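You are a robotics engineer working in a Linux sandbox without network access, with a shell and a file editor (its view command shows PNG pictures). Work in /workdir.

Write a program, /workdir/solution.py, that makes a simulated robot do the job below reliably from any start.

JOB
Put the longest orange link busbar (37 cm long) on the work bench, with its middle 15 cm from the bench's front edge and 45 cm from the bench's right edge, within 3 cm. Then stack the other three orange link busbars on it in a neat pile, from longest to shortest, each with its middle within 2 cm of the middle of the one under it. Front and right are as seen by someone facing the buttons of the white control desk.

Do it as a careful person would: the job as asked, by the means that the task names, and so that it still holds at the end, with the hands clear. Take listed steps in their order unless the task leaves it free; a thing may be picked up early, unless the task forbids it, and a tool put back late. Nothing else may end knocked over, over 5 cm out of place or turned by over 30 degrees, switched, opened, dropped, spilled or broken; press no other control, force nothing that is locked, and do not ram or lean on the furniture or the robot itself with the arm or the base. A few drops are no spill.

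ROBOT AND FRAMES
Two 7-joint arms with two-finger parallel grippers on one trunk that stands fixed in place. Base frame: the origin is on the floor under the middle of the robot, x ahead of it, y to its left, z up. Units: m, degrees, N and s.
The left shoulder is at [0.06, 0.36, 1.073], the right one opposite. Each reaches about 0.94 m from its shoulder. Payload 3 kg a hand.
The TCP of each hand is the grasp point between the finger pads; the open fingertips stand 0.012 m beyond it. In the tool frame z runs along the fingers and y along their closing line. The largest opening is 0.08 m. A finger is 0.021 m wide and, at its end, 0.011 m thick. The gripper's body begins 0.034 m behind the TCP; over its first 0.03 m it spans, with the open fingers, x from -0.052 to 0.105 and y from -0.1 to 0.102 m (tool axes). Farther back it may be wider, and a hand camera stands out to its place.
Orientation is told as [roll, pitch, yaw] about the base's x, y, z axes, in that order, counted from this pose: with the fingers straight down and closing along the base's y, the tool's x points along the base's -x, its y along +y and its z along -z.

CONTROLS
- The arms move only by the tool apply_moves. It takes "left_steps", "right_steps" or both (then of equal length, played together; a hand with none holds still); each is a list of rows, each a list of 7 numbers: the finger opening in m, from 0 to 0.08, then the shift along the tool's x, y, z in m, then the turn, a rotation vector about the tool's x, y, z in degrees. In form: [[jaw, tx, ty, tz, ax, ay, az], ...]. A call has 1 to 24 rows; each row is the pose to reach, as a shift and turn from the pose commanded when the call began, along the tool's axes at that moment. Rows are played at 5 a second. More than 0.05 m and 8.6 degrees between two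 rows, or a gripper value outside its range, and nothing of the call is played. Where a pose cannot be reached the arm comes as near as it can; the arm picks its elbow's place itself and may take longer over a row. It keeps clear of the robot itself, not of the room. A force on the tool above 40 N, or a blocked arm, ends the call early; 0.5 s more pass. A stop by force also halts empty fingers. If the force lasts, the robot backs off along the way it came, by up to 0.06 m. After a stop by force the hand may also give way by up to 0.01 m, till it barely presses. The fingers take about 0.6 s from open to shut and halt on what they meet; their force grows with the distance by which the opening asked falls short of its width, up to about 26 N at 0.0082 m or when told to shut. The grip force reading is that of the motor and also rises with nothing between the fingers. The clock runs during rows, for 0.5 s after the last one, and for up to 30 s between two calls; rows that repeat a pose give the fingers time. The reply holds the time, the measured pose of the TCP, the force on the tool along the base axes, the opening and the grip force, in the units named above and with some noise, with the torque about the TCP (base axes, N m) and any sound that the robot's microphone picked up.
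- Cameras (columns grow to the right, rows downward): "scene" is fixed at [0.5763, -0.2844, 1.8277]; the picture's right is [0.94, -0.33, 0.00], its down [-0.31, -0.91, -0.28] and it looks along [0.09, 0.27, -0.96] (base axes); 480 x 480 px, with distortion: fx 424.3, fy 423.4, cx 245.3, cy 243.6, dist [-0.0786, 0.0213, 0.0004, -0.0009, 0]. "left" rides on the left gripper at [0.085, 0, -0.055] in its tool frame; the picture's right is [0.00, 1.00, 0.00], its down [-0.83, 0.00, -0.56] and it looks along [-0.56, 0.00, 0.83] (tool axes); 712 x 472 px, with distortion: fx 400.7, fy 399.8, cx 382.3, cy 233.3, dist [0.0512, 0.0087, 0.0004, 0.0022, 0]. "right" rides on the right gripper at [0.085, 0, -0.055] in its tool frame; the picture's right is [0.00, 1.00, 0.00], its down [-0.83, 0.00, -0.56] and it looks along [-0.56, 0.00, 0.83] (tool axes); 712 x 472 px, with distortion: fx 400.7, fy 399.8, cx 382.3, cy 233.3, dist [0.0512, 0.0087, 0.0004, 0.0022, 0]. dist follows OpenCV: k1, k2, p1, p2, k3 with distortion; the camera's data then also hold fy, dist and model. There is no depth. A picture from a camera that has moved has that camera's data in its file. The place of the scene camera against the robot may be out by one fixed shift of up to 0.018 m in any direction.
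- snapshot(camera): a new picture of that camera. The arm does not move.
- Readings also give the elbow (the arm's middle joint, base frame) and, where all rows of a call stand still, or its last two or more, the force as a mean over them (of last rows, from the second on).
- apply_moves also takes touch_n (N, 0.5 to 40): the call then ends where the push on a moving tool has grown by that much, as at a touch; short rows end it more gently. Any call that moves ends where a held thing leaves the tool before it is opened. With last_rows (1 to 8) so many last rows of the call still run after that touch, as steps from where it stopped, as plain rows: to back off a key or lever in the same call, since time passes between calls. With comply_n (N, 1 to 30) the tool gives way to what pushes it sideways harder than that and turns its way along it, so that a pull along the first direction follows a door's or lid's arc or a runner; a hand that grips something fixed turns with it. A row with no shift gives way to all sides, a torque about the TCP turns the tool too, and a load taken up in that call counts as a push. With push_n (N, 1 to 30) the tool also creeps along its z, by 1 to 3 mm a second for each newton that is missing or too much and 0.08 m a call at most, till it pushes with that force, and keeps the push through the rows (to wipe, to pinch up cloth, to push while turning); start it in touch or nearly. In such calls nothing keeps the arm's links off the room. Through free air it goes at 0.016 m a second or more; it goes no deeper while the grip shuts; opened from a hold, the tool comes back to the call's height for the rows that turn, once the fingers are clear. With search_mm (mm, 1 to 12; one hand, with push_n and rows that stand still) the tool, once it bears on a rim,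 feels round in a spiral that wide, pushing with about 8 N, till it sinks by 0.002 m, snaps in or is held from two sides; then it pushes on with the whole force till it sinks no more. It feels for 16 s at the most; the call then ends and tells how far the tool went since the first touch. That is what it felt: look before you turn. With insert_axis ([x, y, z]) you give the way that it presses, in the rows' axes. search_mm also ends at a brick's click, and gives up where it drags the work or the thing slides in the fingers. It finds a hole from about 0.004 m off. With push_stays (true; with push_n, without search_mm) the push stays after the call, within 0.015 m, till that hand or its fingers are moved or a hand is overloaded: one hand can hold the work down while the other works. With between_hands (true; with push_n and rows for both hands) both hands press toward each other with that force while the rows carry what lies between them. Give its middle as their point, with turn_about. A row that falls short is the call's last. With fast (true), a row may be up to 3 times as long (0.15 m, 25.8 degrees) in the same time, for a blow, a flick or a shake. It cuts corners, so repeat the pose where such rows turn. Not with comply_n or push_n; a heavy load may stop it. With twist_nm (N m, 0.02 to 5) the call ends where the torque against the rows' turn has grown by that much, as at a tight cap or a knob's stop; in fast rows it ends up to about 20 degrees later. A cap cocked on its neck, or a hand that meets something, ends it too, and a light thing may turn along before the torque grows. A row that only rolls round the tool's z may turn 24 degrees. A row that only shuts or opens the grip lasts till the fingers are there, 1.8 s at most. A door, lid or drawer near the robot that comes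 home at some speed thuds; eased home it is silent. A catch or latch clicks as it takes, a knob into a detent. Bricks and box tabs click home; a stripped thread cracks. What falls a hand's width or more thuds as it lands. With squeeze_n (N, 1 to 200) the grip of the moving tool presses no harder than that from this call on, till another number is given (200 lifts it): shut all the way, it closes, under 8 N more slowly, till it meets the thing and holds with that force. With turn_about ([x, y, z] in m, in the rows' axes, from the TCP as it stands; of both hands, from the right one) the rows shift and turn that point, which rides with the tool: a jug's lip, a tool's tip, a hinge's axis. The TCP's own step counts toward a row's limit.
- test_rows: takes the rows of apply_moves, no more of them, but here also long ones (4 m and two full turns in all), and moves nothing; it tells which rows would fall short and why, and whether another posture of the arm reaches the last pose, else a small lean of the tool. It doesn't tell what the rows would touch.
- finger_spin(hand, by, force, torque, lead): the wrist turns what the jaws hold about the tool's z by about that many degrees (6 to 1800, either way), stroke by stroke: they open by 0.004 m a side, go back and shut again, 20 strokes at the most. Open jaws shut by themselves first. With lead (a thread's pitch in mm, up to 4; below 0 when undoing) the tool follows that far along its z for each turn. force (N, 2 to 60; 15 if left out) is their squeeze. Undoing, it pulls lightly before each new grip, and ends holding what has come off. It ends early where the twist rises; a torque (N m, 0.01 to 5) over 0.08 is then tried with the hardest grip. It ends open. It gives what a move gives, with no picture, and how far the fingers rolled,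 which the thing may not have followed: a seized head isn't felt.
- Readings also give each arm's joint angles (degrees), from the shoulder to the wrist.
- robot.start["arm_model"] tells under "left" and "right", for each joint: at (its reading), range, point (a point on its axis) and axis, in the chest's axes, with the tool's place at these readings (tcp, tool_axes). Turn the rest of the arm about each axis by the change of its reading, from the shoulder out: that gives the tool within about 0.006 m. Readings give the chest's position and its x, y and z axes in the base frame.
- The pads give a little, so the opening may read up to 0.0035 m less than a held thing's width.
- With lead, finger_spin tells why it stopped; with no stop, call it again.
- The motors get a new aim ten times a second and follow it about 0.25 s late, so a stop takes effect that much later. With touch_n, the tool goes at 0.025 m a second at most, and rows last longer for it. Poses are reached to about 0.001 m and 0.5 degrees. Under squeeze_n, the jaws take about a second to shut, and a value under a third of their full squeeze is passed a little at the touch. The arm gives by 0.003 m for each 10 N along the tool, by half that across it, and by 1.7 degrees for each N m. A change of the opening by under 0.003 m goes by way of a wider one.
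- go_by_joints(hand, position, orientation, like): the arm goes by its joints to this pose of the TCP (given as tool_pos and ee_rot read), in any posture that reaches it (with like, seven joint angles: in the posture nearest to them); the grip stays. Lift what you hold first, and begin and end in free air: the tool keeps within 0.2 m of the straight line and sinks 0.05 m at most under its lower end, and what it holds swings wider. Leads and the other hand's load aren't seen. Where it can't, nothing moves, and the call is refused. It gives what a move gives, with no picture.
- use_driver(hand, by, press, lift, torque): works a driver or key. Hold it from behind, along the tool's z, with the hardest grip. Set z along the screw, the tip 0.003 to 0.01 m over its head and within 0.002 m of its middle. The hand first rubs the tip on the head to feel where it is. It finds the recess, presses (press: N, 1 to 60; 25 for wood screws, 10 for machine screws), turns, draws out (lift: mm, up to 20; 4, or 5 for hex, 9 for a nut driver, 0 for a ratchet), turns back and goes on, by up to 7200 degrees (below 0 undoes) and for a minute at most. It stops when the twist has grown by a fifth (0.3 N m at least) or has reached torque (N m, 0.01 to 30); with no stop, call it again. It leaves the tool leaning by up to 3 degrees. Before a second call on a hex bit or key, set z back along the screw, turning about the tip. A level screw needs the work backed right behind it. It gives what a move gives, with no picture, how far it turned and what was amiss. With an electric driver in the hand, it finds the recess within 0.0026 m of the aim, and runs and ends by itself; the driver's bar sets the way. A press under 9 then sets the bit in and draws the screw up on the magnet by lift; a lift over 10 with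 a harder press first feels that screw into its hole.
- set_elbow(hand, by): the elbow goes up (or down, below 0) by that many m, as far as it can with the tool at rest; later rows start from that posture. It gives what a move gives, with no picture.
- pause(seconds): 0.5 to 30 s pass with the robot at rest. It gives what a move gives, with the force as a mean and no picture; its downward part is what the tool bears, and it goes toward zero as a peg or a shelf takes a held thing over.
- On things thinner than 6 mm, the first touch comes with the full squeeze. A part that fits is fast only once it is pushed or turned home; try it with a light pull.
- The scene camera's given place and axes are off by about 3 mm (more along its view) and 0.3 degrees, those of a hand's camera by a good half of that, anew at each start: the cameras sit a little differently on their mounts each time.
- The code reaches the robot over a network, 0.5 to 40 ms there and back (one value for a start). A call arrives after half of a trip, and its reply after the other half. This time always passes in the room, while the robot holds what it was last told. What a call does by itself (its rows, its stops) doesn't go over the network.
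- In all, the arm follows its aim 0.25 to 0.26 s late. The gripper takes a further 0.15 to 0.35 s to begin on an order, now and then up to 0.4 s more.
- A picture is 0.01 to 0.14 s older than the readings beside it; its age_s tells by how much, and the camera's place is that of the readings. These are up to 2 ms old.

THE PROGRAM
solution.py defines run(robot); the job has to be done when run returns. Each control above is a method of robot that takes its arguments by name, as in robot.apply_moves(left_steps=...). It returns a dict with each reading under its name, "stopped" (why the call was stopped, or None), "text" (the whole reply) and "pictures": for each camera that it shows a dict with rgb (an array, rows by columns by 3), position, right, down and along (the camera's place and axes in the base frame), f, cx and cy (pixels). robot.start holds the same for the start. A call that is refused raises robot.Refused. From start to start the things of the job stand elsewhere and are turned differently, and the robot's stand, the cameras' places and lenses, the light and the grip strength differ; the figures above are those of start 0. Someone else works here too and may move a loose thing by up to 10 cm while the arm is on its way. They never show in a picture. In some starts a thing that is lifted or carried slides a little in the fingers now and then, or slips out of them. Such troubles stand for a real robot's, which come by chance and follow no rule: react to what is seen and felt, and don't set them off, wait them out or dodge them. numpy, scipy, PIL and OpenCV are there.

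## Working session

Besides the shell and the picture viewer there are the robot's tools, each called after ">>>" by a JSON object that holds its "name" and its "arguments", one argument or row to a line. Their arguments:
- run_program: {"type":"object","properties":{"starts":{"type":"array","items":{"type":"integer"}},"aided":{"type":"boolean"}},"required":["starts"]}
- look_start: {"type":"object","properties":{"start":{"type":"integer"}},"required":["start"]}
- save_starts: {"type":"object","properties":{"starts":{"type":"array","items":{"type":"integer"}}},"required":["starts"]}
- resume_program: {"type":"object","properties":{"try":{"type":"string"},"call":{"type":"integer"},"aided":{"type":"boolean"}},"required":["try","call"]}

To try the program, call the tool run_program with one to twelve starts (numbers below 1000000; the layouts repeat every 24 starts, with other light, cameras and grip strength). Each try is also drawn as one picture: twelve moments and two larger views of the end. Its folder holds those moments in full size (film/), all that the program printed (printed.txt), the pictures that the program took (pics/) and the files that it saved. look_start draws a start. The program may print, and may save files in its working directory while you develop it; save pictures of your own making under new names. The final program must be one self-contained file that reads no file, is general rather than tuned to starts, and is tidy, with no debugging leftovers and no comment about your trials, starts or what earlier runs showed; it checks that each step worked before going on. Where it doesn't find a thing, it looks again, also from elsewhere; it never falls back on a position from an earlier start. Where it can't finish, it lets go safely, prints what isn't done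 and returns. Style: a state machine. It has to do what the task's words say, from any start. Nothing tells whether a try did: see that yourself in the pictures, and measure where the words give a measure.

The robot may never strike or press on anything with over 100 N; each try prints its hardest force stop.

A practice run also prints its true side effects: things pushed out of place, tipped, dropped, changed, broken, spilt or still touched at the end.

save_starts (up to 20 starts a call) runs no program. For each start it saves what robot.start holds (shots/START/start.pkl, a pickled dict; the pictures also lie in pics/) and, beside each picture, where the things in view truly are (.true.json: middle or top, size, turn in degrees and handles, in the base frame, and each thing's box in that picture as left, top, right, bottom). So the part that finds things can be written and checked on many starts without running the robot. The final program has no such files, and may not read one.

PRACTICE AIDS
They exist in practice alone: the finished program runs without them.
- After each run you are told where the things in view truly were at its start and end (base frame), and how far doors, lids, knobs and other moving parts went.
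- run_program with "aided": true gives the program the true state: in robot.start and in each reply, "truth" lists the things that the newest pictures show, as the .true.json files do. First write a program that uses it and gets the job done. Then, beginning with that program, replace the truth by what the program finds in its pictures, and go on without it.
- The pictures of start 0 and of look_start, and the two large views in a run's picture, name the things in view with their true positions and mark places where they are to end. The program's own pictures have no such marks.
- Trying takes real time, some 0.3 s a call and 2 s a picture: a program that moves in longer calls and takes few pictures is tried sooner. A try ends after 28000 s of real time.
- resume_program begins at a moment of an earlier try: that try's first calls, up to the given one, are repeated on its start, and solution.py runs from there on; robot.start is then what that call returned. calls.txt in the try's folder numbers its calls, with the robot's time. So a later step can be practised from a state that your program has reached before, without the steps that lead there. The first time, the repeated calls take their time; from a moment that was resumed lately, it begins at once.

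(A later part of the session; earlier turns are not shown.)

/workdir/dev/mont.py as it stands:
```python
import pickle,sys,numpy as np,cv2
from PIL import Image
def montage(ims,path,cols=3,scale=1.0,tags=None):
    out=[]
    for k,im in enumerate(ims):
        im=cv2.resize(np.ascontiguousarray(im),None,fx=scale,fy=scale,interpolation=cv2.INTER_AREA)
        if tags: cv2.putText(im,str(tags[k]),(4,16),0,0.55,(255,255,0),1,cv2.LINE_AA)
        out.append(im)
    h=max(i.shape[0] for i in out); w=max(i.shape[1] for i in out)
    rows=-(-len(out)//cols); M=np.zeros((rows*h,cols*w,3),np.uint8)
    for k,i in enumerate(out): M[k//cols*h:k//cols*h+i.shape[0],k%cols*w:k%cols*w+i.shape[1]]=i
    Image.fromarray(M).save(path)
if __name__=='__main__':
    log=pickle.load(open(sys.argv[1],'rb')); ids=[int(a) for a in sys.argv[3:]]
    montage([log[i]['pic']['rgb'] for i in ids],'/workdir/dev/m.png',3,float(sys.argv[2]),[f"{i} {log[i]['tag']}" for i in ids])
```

>>> {"name": "run_program", "arguments": {
  "starts": [36,37,38,39,40,41,42,43,44,45,46,47]
}}

```text
start 36: the program ran to its end; ended at 285 s after 159 calls; force stops 0; side effects: none; picture: runs/028_start36/film.png
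truly, at the start (base frame, m): link busbar middle [0.663, -0.185, 0.864], turned -90.0 degrees; bench front strip top [0.745, 0.59, 0.86], turned -90.0 degrees; link busbar middle [0.803, -0.229, 0.864], turned 100.0 degrees; link busbar middle [0.68, 0.251, 0.864], turned -101.0 degrees; link busbar middle [0.78, 0.2, 0.864], turned -90.0 degrees; main switch middle [0.915, 0.266, 0.927], turned to 90.0 degrees (shut 0.0, open 90.0); mode switch middle [0.915, 0.331, 0.927], turned to 0.0 degrees (shut 0.0, open 90.0); vacuum switch middle [0.915, 0.396, 0.927], turned to 0.0 degrees (shut 0.0, open 90.0); swing across button middle [0.915, 0.455, 0.923], slid to -0.0 (shut 0.0, open 0.004); lower button middle [0.915, 0.51, 0.923], slid to -0.0 (shut 0.0, open 0.004); knurled nut middle [0.96, 0.075, 0.901], turned -90.0 degrees
truly, at the end (base frame, m): link busbar middle [0.76, -0.165, 0.864], turned -90.0 degrees; bench front strip top [0.745, 0.59, 0.86], turned -90.0 degrees; link busbar middle [0.76, -0.164, 0.872], turned 90.0 degrees; link busbar middle [0.76, -0.162, 0.88], turned -90.0 degrees; link busbar middle [0.759, -0.162, 0.888], turned -90.0 degrees
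truly, parts that move: main switch turns from 0 (shut) to 90 (open) degrees: 90 at the start, 90 to 90 on the way, 90 at the end; mode switch turns from 0 (shut) to 90 (open) degrees: 0 at the start, 0 to 0 on the way, 0 at the end; vacuum switch turns from 0 (shut) to 90 (open) degrees: 0 at the start, 0 to 0 on the way, 0 at the end; swing across button slides from 0 (shut) to 4 (open) mm: -0 at the start, -0 to -0 on the way, -0 at the end; lower button slides from 0 (shut) to 4 (open) mm: -0 at the start, -0 to -0 on the way, -0 at the end; degreaser bottle trigger turns from 0 (shut) to 20 (open) degrees: -0 at the start, -0 to -0 on the way, -0 at the end; scanner button slides from 0 (shut) to 3 (open) mm: -0 at the start, -0 to -0 on the way, -0 at the end; reset button slides from 0 (shut) to 4 (open) mm: -0 at the start, -0 to -0 on the way, -0 at the end
No grip: the bar is not where it was seen before.
Done: the four busbars are piled at the spot, from longest to shortest.

start 37: the program ran to its end; ended at 351 s after 193 calls; force stops 0; side effects: none; picture: runs/028_start37/film.png
truly, at the start (base frame, m): link busbar middle [0.597, -0.221, 0.864], turned -90.0 degrees; link busbar middle [0.77, -0.12, 0.864], turned -117.0 degrees; link busbar middle [0.623, 0.229, 0.864], turned -80.0 degrees; link busbar middle [0.745, 0.222, 0.864], turned -79.0 degrees; main switch middle [0.865, 0.266, 0.927], turned to 90.0 degrees (shut 0.0, open 90.0); mode switch middle [0.865, 0.331, 0.927], turned to 0.0 degrees (shut 0.0, open 90.0); vacuum switch middle [0.865, 0.396, 0.927], turned to 0.0 degrees (shut 0.0, open 90.0); reset button middle [0.947, 0.4, 0.923], slid to -0.0 (shut 0.0, open 0.004); knurled nut middle [0.91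, 0.075, 0.901], turned -90.0 degrees; emergency stop button middle [0.988, 0.271, 0.944], slid to 0.0 (shut 0.0, open 0.008); swing square button middle [0.935, 0.455, 0.923], slid to -0.0 (shut 0.0, open 0.004); speed switch middle [1.0, 0.344, 0.927], turned to 0.0 degrees (shut 0.0, open 90.0); raise button middle [0.935, 0.51, 0.923], slid to -0.0 (shut 0.0, open 0.004)
truly, at the end (base frame, m): link busbar middle [0.707, -0.166, 0.864], turned -90.0 degrees; bench front strip top [0.695, 0.59, 0.86], turned -90.0 degrees; link busbar middle [0.708, -0.167, 0.872], turned -90.0 degrees; link busbar middle [0.709, -0.164, 0.88], turned -89.0 degrees; link busbar middle [0.709, -0.166, 0.888], turned -89.0 degrees
truly, parts that move: main switch turns from 0 (shut) to 90 (open) degrees: 90 at the start, 90 to 90 on the way, 90 at the end; mode switch turns from 0 (shut) to 90 (open) degrees: 0 at the start, 0 to 0 on the way, 0 at the end; vacuum switch turns from 0 (shut) to 90 (open) degrees: 0 at the start, 0 to 0 on the way, 0 at the end; reset button slides from 0 (shut) to 4 (open) mm: -0 at the start, -0 to -0 on the way, -0 at the end; emergency stop button slides from 0 (shut) to 8 (open) mm: 0 at the start, 0 to 0 on the way, 0 at the end; swing square button slides from 0 (shut) to 4 (open) mm: -0 at the start, -0 to -0 on the way, -0 at the end; speed switch turns from 0 (shut) to 90 (open) degrees: 0 at the start, 0 to 0 on the way, 0 at the end; raise button slides from 0 (shut) to 4 (open) mm: -0 at the start, -0 to -0 on the way, -0 at the end
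The bar slipped out of the fingers.
The bar slipped out of the fingers.
Done: the four busbars are piled at the spot, from longest to shortest.

start 38: the program ran to its end; ended at 369 s after 204 calls; force stops 0; side effects: none; picture: runs/028_start38/film.png
truly, at the start (base frame, m): link busbar middle [0.581, -0.099, 0.864], turned -90.0 degrees; bench front strip top [0.695, 0.59, 0.86], turned -90.0 degrees; link busbar middle [0.763, -0.223, 0.864], turned 84.0 degrees; link busbar middle [0.616, 0.27, 0.864], turned -98.0 degrees; link busbar middle [0.728, 0.28, 0.864], turned -108.0 degrees; main switch middle [0.865, 0.266, 0.927], turned to 90.0 degrees (shut 0.0, open 90.0)
truly, at the end (base frame, m): link busbar middle [0.706, -0.164, 0.864], turned -89.0 degrees; bench front strip top [0.695, 0.59, 0.86], turned -90.0 degrees; link busbar middle [0.707, -0.164, 0.872], turned 91.0 degrees; link busbar middle [0.707, -0.166, 0.88], turned -89.0 degrees; link busbar middle [0.708, -0.164, 0.888], turned -89.0 degrees
truly, parts that move: main switch turns from 0 (shut) to 90 (open) degrees: 90 at the start, 90 to 90 on the way, 90 at the end; scanner button slides from 0 (shut) to 3 (open) mm: -0 at the start, -0 to -0 on the way, -0 at the end; degreaser bottle trigger turns from 0 (shut) to 20 (open) degrees: -0 at the start, -0 to -0 on the way, -0 at the end; mode switch turns from 0 (shut) to 90 (open) degrees: 0 at the start, 0 to 0 on the way, 0 at the end; vacuum switch turns from 0 (shut) to 90 (open) degrees: 0 at the start, 0 to 0 on the way, 0 at the end; swing across button slides from 0 (shut) to 4 (open) mm: -0 at the start, -0 to -0 on the way, -0 at the end; lower button slides from 0 (shut) to 4 (open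) mm: -0 at the start, -0 to -0 on the way, -0 at the end; reset button slides from 0 (shut) to 4 (open) mm: -0 at the start, -0 to -0 on the way, -0 at the end
The bar slipped out of the fingers.
No grip: the bar is not where it was seen before.
The bar slipped out of the fingers.
The bar slipped out of the fingers.
Done: the four busbars are piled at the spot, from longest to shortest.

start 39: the program ran to its end; ended at 331 s after 181 calls; force stops 0; side effects: none; picture: runs/028_start39/film.png
truly, at the start (base frame, m): link busbar middle [0.586, -0.168, 0.864], turned -90.0 degrees; bench front strip top [0.695, 0.54, 0.86], turned -90.0 degrees; link busbar middle [0.782, -0.206, 0.864], turned 152.0 degrees; link busbar middle [0.63, 0.15, 0.864], turned -90.0 degrees; link busbar middle [0.731, 0.251, 0.864], turned 61.0 degrees; main switch middle [0.865, 0.216, 0.927], turned to 90.0 degrees (shut 0.0, open 90.0); used port cap middle [0.935, -0.382, 0.875], turned -90.0 degrees; used cap bin middle [0.915, -0.42, 0.882], turned -90.0 degrees; mode switch middle [0.865, 0.281, 0.927], turned to 0.0 degrees (shut 0.0, open 90.0); vacuum switch middle [0.865, 0.346, 0.927], turned to 0.0 degrees (shut 0.0, open 90.0)
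truly, at the end (base frame, m): link busbar middle [0.707, -0.213, 0.864], turned -90.0 degrees; bench front strip top [0.695, 0.54, 0.86], turned -90.0 degrees; link busbar middle [0.708, -0.213, 0.872], turned 90.0 degrees; link busbar middle [0.708, -0.214, 0.88], turned -90.0 degrees; link busbar middle [0.709, -0.214, 0.888], turned 90.0 degrees
truly, parts that move: main switch turns from 0 (shut) to 90 (open) degrees: 90 at the start, 90 to 90 on the way, 90 at the end; mode switch turns from 0 (shut) to 90 (open) degrees: 0 at the start, 0 to 0 on the way, 0 at the end; vacuum switch turns from 0 (shut) to 90 (open) degrees: 0 at the start, 0 to 0 on the way, 0 at the end; scanner button slides from 0 (shut) to 3 (open) mm: -0 at the start, -0 to -0 on the way, -0 at the end; degreaser bottle trigger turns from 0 (shut) to 20 (open) degrees: -0 at the start, -0 to -0 on the way, -0 at the end; swing across button slides from 0 (shut) to 4 (open) mm: -0 at the start, -0 to -0 on the way, -0 at the end; emergency stop button slides from 0 (shut) to 8 (open) mm: 0 at the start, 0 to 0 on the way, 0 at the end; reset button slides from 0 (shut) to 4 (open) mm: -0 at the start, -0 to -0 on the way, -0 at the end
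The bar slipped out of the fingers.
The bar slipped out of the fingers.
The bar slipped out of the fingers.
Done: the four busbars are piled at the spot, from longest to shortest.

start 40: the program ran to its end; ended at 304 s after 167 calls; force stops 0; side effects: none; picture: runs/028_start40/film.png
truly, at the start (base frame, m): link busbar middle [0.587, -0.124, 0.864], turned -90.0 degrees; bench front strip top [0.695, 0.59, 0.86], turned -90.0 degrees; link busbar middle [0.788, -0.264, 0.864], turned -95.0 degrees; link busbar middle [0.63, 0.2, 0.864], turned -90.0 degrees; link busbar middle [0.729, 0.25, 0.864], turned 118.0 degrees; main switch middle [0.865, 0.266, 0.927], turned to 90.0 degrees (shut 0.0, open 90.0); mode switch middle [0.865, 0.331, 0.927], turned to 0.0 degrees (shut 0.0, open 90.0); used cap bin middle [0.915, -0.37, 0.882], turned -90.0 degrees; used port cap middle [0.935, -0.332, 0.875], turned -90.0 degrees; vacuum switch middle [0.865, 0.396, 0.927], turned to 0.0 degrees (shut 0.0, open 90.0); used port cap middle [0.961, -0.366, 0.875], turned -90.0 degrees; used port cap middle [0.973, -0.335, 0.875], turned -90.0 degrees; swing across button middle [0.865, 0.455, 0.923], slid to -0.0 (shut 0.0, open 0.004); knurled nut middle [0.91, 0.075, 0.901], turned -90.0 degrees; used port cap middle [0.975, -0.403, 0.875], turned -90.0 degrees; degreaser bottle middle [0.93, -0.53, 0.972], turned 60.0 degrees
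truly, at the end (base frame, m): link busbar middle [0.706, -0.162, 0.864], turned -90.0 degrees; bench front strip top [0.695, 0.59, 0.86], turned -90.0 degrees; link busbar middle [0.706, -0.164, 0.872], turned -90.0 degrees; link busbar middle [0.705, -0.163, 0.88], turned -90.0 degrees; link busbar middle [0.705, -0.165, 0.888], turned 90.0 degrees
truly, parts that move: main switch turns from 0 (shut) to 90 (open) degrees: 90 at the start, 90 to 90 on the way, 90 at the end; mode switch turns from 0 (shut) to 90 (open) degrees: 0 at the start, 0 to 0 on the way, 0 at the end; vacuum switch turns from 0 (shut) to 90 (open) degrees: 0 at the start, 0 to 0 on the way, 0 at the end; swing across button slides from 0 (shut) to 4 (open) mm: -0 at the start, -0 to -0 on the way, -0 at the end; scanner button slides from 0 (shut) to 3 (open) mm: -0 at the start, -0 to -0 on the way, -0 at the end; degreaser bottle trigger turns from 0 (shut) to 20 (open) degrees: -0 at the start, -0 to -0 on the way, -0 at the end; teal pack release button turns from 0 (shut) to 8 (open) degrees: -0 at the start, -0 to -0 on the way, -0 at the end; emergency stop button slides from 0 (shut) to 8 (open) mm: 0 at the start, 0 to 0 on the way, 0 at the end
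No grip: the bar is not where it was seen before.
The bar slipped out of the fingers.
Done: the four busbars are piled at the spot, from longest to shortest.

start 41: the program ran to its end; ended at 238 s after 132 calls; force stops 0; side effects: none; picture: runs/028_start41/film.png
truly, at the start (base frame, m): link busbar middle [0.594, -0.341, 0.864], turned -90.0 degrees; link busbar middle [0.801, -0.289, 0.864], turned 90.0 degrees; link busbar middle [0.63, 0.15, 0.864], turned -90.0 degrees; link busbar middle [0.73, 0.15, 0.864], turned -90.0 degrees; main switch middle [0.865, 0.216, 0.927], turned to 90.0 degrees (shut 0.0, open 90.0); mode switch middle [0.865, 0.281, 0.927], turned to 0.0 degrees (shut 0.0, open 90.0); knurled nut middle [0.91, 0.025, 0.901], turned -90.0 degrees; vacuum switch middle [0.865, 0.346, 0.927], turned to 0.0 degrees (shut 0.0, open 90.0)
truly, at the end (base frame, m): link busbar middle [0.707, -0.211, 0.864], turned -90.0 degrees; bench front strip top [0.695, 0.54, 0.86], turned -90.0 degrees; link busbar middle [0.706, -0.21, 0.872], turned 90.0 degrees; link busbar middle [0.705, -0.21, 0.88], turned -90.0 degrees; link busbar middle [0.705, -0.21, 0.888], turned -90.0 degrees
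truly, parts that move: main switch turns from 0 (shut) to 90 (open) degrees: 90 at the start, 90 to 90 on the way, 90 at the end; mode switch turns from 0 (shut) to 90 (open) degrees: 0 at the start, 0 to 0 on the way, 0 at the end; vacuum switch turns from 0 (shut) to 90 (open) degrees: 0 at the start, 0 to 0 on the way, 0 at the end; degreaser bottle trigger turns from 0 (shut) to 20 (open) degrees: -0 at the start, -0 to -0 on the way, -0 at the end; scanner button slides from 0 (shut) to 3 (open) mm: -0 at the start, -0 to -0 on the way, -0 at the end; swing across button slides from 0 (shut) to 4 (open) mm: -0 at the start, -0 to -0 on the way, -0 at the end; emergency stop button slides from 0 (shut) to 8 (open) mm: 0 at the start, 0 to 0 on the way, 0 at the end; reset button slides from 0 (shut) to 4 (open) mm: -0 at the start, -0 to -0 on the way, -0 at the end
Done: the four busbars are piled at the spot, from longest to shortest.

start 42: the program ran to its end; ended at 240 s after 132 calls; force stops 0; side effects: none; picture: runs/028_start42/film.png
truly, at the start (base frame, m): link busbar middle [0.532, -0.363, 0.864], turned -90.0 degrees; link busbar middle [0.705, -0.344, 0.864], turned -85.0 degrees; link busbar middle [0.58, 0.15, 0.864], turned -90.0 degrees; link busbar middle [0.68, 0.15, 0.864], turned -90.0 degrees; main switch middle [0.815, 0.216, 0.927], turned to 90.0 degrees (shut 0.0, open 90.0); mode switch middle [0.815, 0.281, 0.927], turned to 0.0 degrees (shut 0.0, open 90.0); vacuum switch middle [0.815, 0.346, 0.927], turned to 0.0 degrees (shut 0.0, open 90.0); knurled nut middle [0.86, 0.025, 0.901], turned -90.0 degrees; emergency stop button middle [0.938, 0.221, 0.944], slid to 0.0 (shut 0.0, open 0.008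); swing across button middle [0.815, 0.405, 0.923], slid to -0.0 (shut 0.0, open 0.004); reset button middle [0.897, 0.35, 0.923], slid to -0.0 (shut 0.0, open 0.004); speed switch middle [0.95, 0.294, 0.927], turned to 0.0 degrees (shut 0.0, open 90.0); swing square button middle [0.885, 0.405, 0.923], slid to -0.0 (shut 0.0, open 0.004); lower button middle [0.815, 0.46, 0.923], slid to -0.0 (shut 0.0, open 0.004); battery pack middle [1.032, 0.09, 1.124], turned -90.0 degrees; cordless nutrunner middle [1.03, 0.09, 0.986], turned -90.0 degrees
truly, at the end (base frame, m): link busbar middle [0.659, -0.212, 0.864], turned -90.0 degrees; bench front strip top [0.645, 0.54, 0.86], turned -90.0 degrees; link busbar middle [0.659, -0.216, 0.872], turned -90.0 degrees; link busbar middle [0.658, -0.215, 0.88], turned -90.0 degrees; link busbar middle [0.658, -0.215, 0.888], turned -90.0 degrees
truly, parts that move: main switch turns from 0 (shut) to 90 (open) degrees: 90 at the start, 90 to 90 on the way, 90 at the end; mode switch turns from 0 (shut) to 90 (open) degrees: 0 at the start, 0 to 0 on the way, 0 at the end; vacuum switch turns from 0 (shut) to 90 (open) degrees: 0 at the start, 0 to 0 on the way, 0 at the end; emergency stop button slides from 0 (shut) to 8 (open) mm: 0 at the start, 0 to 0 on the way, 0 at the end; swing across button slides from 0 (shut) to 4 (open) mm: -0 at the start, -0 to -0 on the way, -0 at the end; reset button slides from 0 (shut) to 4 (open) mm: -0 at the start, -0 to -0 on the way, -0 at the end; speed switch turns from 0 (shut) to 90 (open) degrees: 0 at the start, 0 to 0 on the way, 0 at the end; swing square button slides from 0 (shut) to 4 (open) mm: -0 at the start, -0 to -0 on the way, -0 at the end
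Done: the four busbars are piled at the spot, from longest to shortest.

start 43: the program ran to its end; ended at 461 s after 258 calls; force stops 0; side effects: none; picture: runs/028_start43/film.png
truly, at the start (base frame, m): link busbar middle [0.645, -0.174, 0.864], turned -90.0 degrees; bench front strip top [0.745, 0.59, 0.86], turned -90.0 degrees; link busbar middle [0.841, -0.139, 0.864], turned -51.0 degrees; link busbar middle [0.68, 0.267, 0.864], turned 78.0 degrees; link busbar middle [0.79, 0.173, 0.864], turned -88.0 degrees
truly, at the end (base frame, m): link busbar middle [0.756, -0.161, 0.864], turned -90.0 degrees; bench front strip top [0.745, 0.59, 0.86], turned -90.0 degrees; link busbar middle [0.757, -0.162, 0.872], turned -89.0 degrees; link busbar middle [0.757, -0.163, 0.88], turned 91.0 degrees; link busbar middle [0.758, -0.16, 0.888], turned -90.0 degrees
truly, parts that move: scanner button slides from 0 (shut) to 3 (open) mm: -0 at the start, -0 to -0 on the way, -0 at the end; main switch turns from 0 (shut) to 90 (open) degrees: 90 at the start, 90 to 90 on the way, 90 at the end; teal pack release button turns from 0 (shut) to 8 (open) degrees: -0 at the start, -0 to -0 on the way, -0 at the end; mode switch turns from 0 (shut) to 90 (open) degrees: 0 at the start, 0 to 0 on the way, 0 at the end; degreaser bottle trigger turns from 0 (shut) to 20 (open) degrees: -0 at the start, -0 to -0 on the way, -0 at the end; vacuum switch turns from 0 (shut) to 90 (open) degrees: 0 at the start, 0 to 0 on the way, 0 at the end; emergency stop button slides from 0 (shut) to 8 (open) mm: 0 at the start, 0 to 0 on the way, 0 at the end; reset button slides from 0 (shut) to 4 (open) mm: -0 at the start, -0 to -0 on the way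, -0 at the end
The bar slipped out of the fingers.
The bar slipped out of the fingers.
The bar slipped out of the fingers.
The bar slipped out of the fingers.
The bar slipped out of the fingers.
The bar slipped out of the fingers.
Done: the four busbars are piled at the spot, from longest to shortest.

start 44: the program ran to its end; ended at 277 s after 153 calls; force stops 0; side effects: none; picture: runs/028_start44/film.png
truly, at the start (base frame, m): link busbar middle [0.638, -0.126, 0.864], turned -90.0 degrees; bench front strip top [0.745, 0.59, 0.86], turned -90.0 degrees; link busbar middle [0.815, -0.278, 0.864], turned -94.0 degrees; link busbar middle [0.68, 0.2, 0.864], turned -90.0 degrees; link busbar middle [0.78, 0.2, 0.864], turned -90.0 degrees; main switch middle [0.915, 0.266, 0.927], turned to 90.0 degrees (shut 0.0, open 90.0); mode switch middle [0.915, 0.331, 0.927], turned to 0.0 degrees (shut 0.0, open 90.0); knurled nut middle [0.96, 0.075, 0.901], turned -90.0 degrees; vacuum switch middle [0.915, 0.396, 0.927], turned to 0.0 degrees (shut 0.0, open 90.0)
truly, at the end (base frame, m): link busbar middle [0.757, -0.165, 0.864], turned -89.0 degrees; bench front strip top [0.745, 0.59, 0.86], turned -90.0 degrees; link busbar middle [0.757, -0.165, 0.872], turned -89.0 degrees; link busbar middle [0.758, -0.163, 0.88], turned -89.0 degrees; link busbar middle [0.758, -0.164, 0.888], turned -89.0 degrees
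truly, parts that move: main switch turns from 0 (shut) to 90 (open) degrees: 90 at the start, 90 to 90 on the way, 90 at the end; mode switch turns from 0 (shut) to 90 (open) degrees: 0 at the start, 0 to 0 on the way, 0 at the end; vacuum switch turns from 0 (shut) to 90 (open) degrees: 0 at the start, 0 to 0 on the way, 0 at the end; scanner button slides from 0 (shut) to 3 (open) mm: -0 at the start, -0 to -0 on the way, -0 at the end; degreaser bottle trigger turns from 0 (shut) to 20 (open) degrees: -0 at the start, -0 to -0 on the way, -0 at the end; swing across button slides from 0 (shut) to 4 (open) mm: -0 at the start, -0 to -0 on the way, -0 at the end; emergency stop button slides from 0 (shut) to 8 (open) mm: 0 at the start, 0 to 0 on the way, 0 at the end; reset button slides from 0 (shut) to 4 (open) mm: -0 at the start, -0 to -0 on the way, -0 at the end
Done: the four busbars are piled at the spot, from longest to shortest.

start 45: the program ran to its end; ended at 232 s after 127 calls; force stops 0; side effects: none; picture: runs/028_start45/film.png
truly, at the start (base frame, m): link busbar middle [0.593, -0.166, 0.864], turned -90.0 degrees; bench front strip top [0.695, 0.54, 0.86], turned -90.0 degrees; link busbar middle [0.791, -0.156, 0.864], turned 102.0 degrees; link busbar middle [0.63, 0.15, 0.864], turned -90.0 degrees; link busbar middle [0.73, 0.15, 0.864], turned -90.0 degrees; main switch middle [0.865, 0.216, 0.927], turned to 90.0 degrees (shut 0.0, open 90.0); mode switch middle [0.865, 0.281, 0.927], turned to 0.0 degrees (shut 0.0, open 90.0); knurled nut middle [0.91, 0.025, 0.901], turned -90.0 degrees; used cap bin middle [0.915, -0.42, 0.882], turned -90.0 degrees; swing across button middle [0.865, 0.405, 0.923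], slid to -0.0 (shut 0.0, open 0.004); used port cap middle [0.935, -0.382, 0.875], turned -90.0 degrees
truly, at the end (base frame, m): link busbar middle [0.707, -0.208, 0.864], turned -90.0 degrees; bench front strip top [0.695, 0.54, 0.86], turned -90.0 degrees; link busbar middle [0.706, -0.209, 0.872], turned 90.0 degrees; link busbar middle [0.705, -0.207, 0.88], turned -90.0 degrees; link busbar middle [0.706, -0.207, 0.888], turned -90.0 degrees
truly, parts that move: main switch turns from 0 (shut) to 90 (open) degrees: 90 at the start, 90 to 90 on the way, 90 at the end; mode switch turns from 0 (shut) to 90 (open) degrees: 0 at the start, 0 to 0 on the way, 0 at the end; swing across button slides from 0 (shut) to 4 (open) mm: -0 at the start, -0 to -0 on the way, -0 at the end; scanner button slides from 0 (shut) to 3 (open) mm: -0 at the start, -0 to -0 on the way, -0 at the end; vacuum switch turns from 0 (shut) to 90 (open) degrees: 0 at the start, 0 to 0 on the way, 0 at the end; emergency stop button slides from 0 (shut) to 8 (open) mm: 0 at the start, 0 to 0 on the way, 0 at the end; reset button slides from 0 (shut) to 4 (open) mm: -0 at the start, -0 to -0 on the way, -0 at the end; lower button slides from 0 (shut) to 4 (open) mm: -0 at the start, -0 to -0 on the way, -0 at the end
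The bar slipped out of the fingers.
Done: the four busbars are piled at the spot, from longest to shortest.

start 46: the program ran to its end; ended at 227 s after 123 calls; force stops 0; side effects: none; picture: runs/028_start46/film.png
truly, at the start (base frame, m): link busbar middle [0.584, -0.112, 0.864], turned -90.0 degrees; bench front strip top [0.695, 0.59, 0.86], turned -90.0 degrees; link busbar middle [0.786, -0.112, 0.864], turned 97.0 degrees; link busbar middle [0.63, 0.2, 0.864], turned -90.0 degrees; link busbar middle [0.718, 0.263, 0.864], turned 80.0 degrees; main switch middle [0.865, 0.266, 0.927], turned to 90.0 degrees (shut 0.0, open 90.0); mode switch middle [0.865, 0.331, 0.927], turned to 0.0 degrees (shut 0.0, open 90.0); vacuum switch middle [0.865, 0.396, 0.927], turned to 0.0 degrees (shut 0.0, open 90.0); used cap bin middle [0.915, -0.37, 0.882], turned -90.0 degrees; used port cap middle [0.935, -0.332, 0.875], turned -90.0 degrees; swing across button middle [0.865, 0.455, 0.923], slid to -0.0 (shut 0.0, open 0.004); used port cap middle [0.961, -0.366, 0.875], turned -90.0 degrees; used port cap middle [0.973, -0.335, 0.875], turned -90.0 degrees; knurled nut middle [0.91, 0.075, 0.901], turned -90.0 degrees; lower button middle [0.865, 0.51, 0.923], slid to -0.0 (shut 0.0, open 0.004)
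truly, at the end (base frame, m): link busbar middle [0.708, -0.164, 0.864], turned -90.0 degrees; bench front strip top [0.695, 0.59, 0.86], turned -90.0 degrees; link busbar middle [0.708, -0.163, 0.872], turned 90.0 degrees; link busbar middle [0.709, -0.164, 0.88], turned -90.0 degrees; link busbar middle [0.707, -0.163, 0.888], turned 90.0 degrees
truly, parts that move: main switch turns from 0 (shut) to 90 (open) degrees: 90 at the start, 90 to 90 on the way, 90 at the end; mode switch turns from 0 (shut) to 90 (open) degrees: 0 at the start, 0 to 0 on the way, 0 at the end; vacuum switch turns from 0 (shut) to 90 (open) degrees: 0 at the start, 0 to 0 on the way, 0 at the end; swing across button slides from 0 (shut) to 4 (open) mm: -0 at the start, -0 to -0 on the way, -0 at the end; lower button slides from 0 (shut) to 4 (open) mm: -0 at the start, -0 to -0 on the way, -0 at the end; scanner button slides from 0 (shut) to 3 (open) mm: -0 at the start, -0 to -0 on the way, -0 at the end; emergency stop button slides from 0 (shut) to 8 (open) mm: 0 at the start, 0 to 0 on the way, 0 at the end; reset button slides from 0 (shut) to 4 (open) mm: -0 at the start, -0 to -0 on the way, -0 at the end
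The bar slipped out of the fingers.
The bar slipped out of the fingers.
Done: the four busbars are piled at the spot, from longest to shortest.

start 47: the program ran to its end; ended at 282 s after 154 calls; force stops 0; side effects: none; picture: runs/028_start47/film.png
truly, at the start (base frame, m): link busbar middle [0.612, -0.321, 0.864], turned -90.0 degrees; bench front strip top [0.695, 0.54, 0.86], turned -90.0 degrees; link busbar middle [0.79, -0.25, 0.864], turned -90.0 degrees; link busbar middle [0.63, 0.15, 0.864], turned -90.0 degrees; link busbar middle [0.756, 0.2, 0.864], turned 86.0 degrees; main switch middle [0.865, 0.216, 0.927], turned to 90.0 degrees (shut 0.0, open 90.0); mode switch middle [0.865, 0.281, 0.927], turned to 0.0 degrees (shut 0.0, open 90.0); vacuum switch middle [0.865, 0.346, 0.927], turned to 0.0 degrees (shut 0.0, open 90.0)
truly, at the end (base frame, m): link busbar middle [0.709, -0.216, 0.864], turned -90.0 degrees; bench front strip top [0.695, 0.54, 0.86], turned -90.0 degrees; link busbar middle [0.709, -0.217, 0.872], turned -90.0 degrees; link busbar middle [0.709, -0.216, 0.88], turned -90.0 degrees; link busbar middle [0.709, -0.216, 0.888], turned 90.0 degrees
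truly, parts that move: main switch turns from 0 (shut) to 90 (open) degrees: 90 at the start, 90 to 90 on the way, 90 at the end; mode switch turns from 0 (shut) to 90 (open) degrees: 0 at the start, 0 to 0 on the way, 0 at the end; vacuum switch turns from 0 (shut) to 90 (open) degrees: 0 at the start, 0 to 0 on the way, 0 at the end; degreaser bottle trigger turns from 0 (shut) to 20 (open) degrees: -0 at the start, -0 to -0 on the way, -0 at the end; scanner button slides from 0 (shut) to 3 (open) mm: -0 at the start, -0 to -0 on the way, -0 at the end; swing across button slides from 0 (shut) to 4 (open) mm: -0 at the start, -0 to -0 on the way, -0 at the end; emergency stop button slides from 0 (shut) to 8 (open) mm: 0 at the start, 0 to 0 on the way, 0 at the end; reset button slides from 0 (shut) to 4 (open) mm: -0 at the start, -0 to -0 on the way, -0 at the end
The bar slipped out of the fingers.
The bar slipped out of the fingers.
Done: the four busbars are piled at the spot, from longest to shortest.
```

View /workdir/runs/028_start43/film.png

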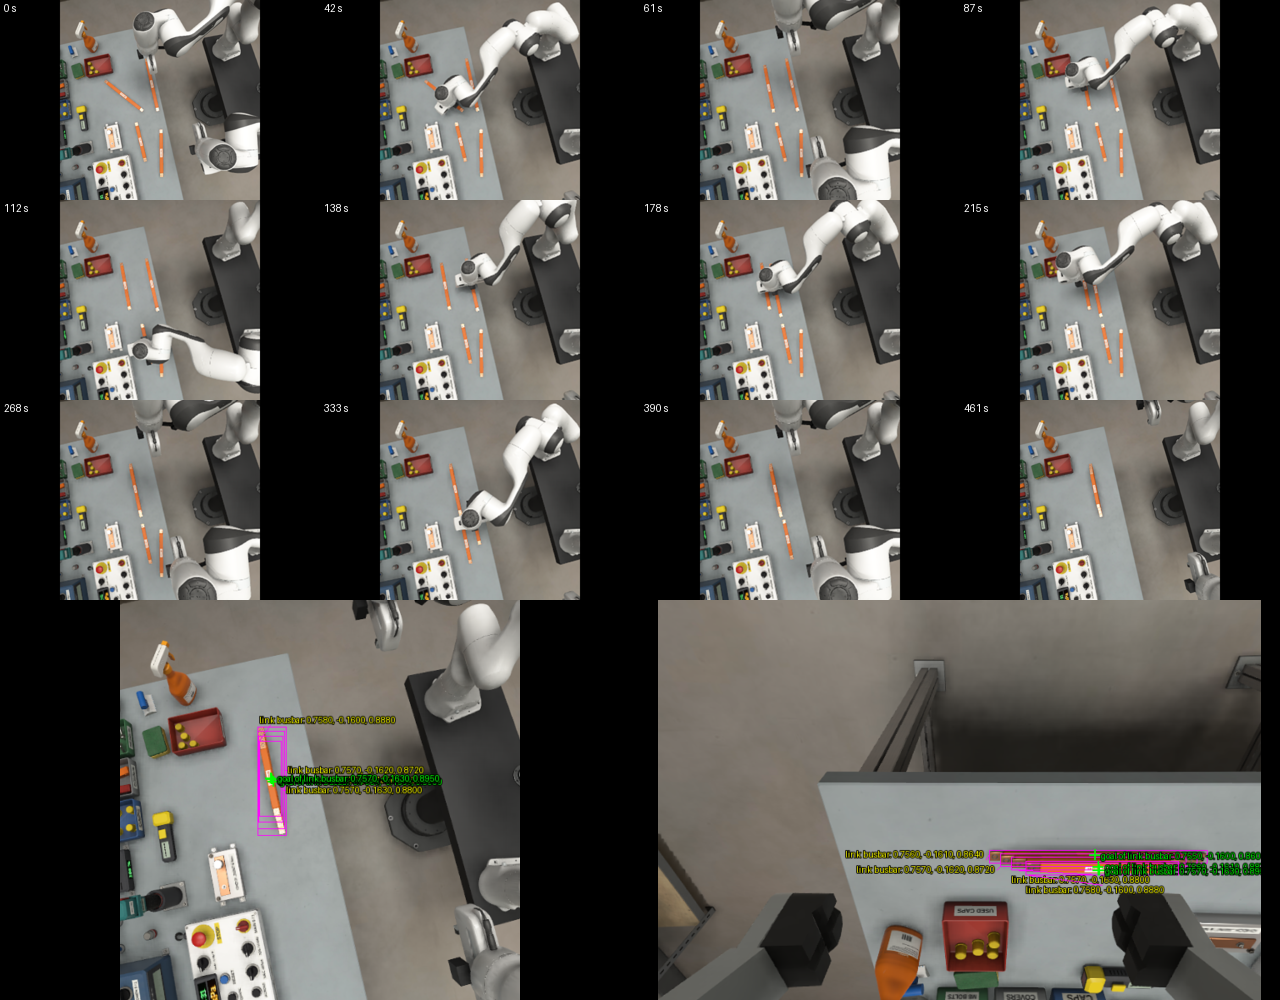

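```bash
cd /workdir; ls runs/028_start43/film | tr '\n' ' '; python3 - <<'E'
import sys,glob,cv2;sys.path[:0]=['dev']
from mont import montage
ims=[];tags=[]
for s in range(36,48):
    f=sorted(glob.glob(f'runs/028_start{s}/pics/*_right.png'))[-1]
    ims.append(cv2.imread(f)[60:400,200:712,::-1].copy()); tags.append(str(s))
montage(ims,'dev/m.png',4,.6,tags)
E
```

```text
00_0s.png 01_42s.png 02_61s.png 03_87s.png 04_112s.png 05_138s.png 06_178s.png 07_215s.png 08_268s.png 09_333s.png 10_390s.png 11_461s.png 
```

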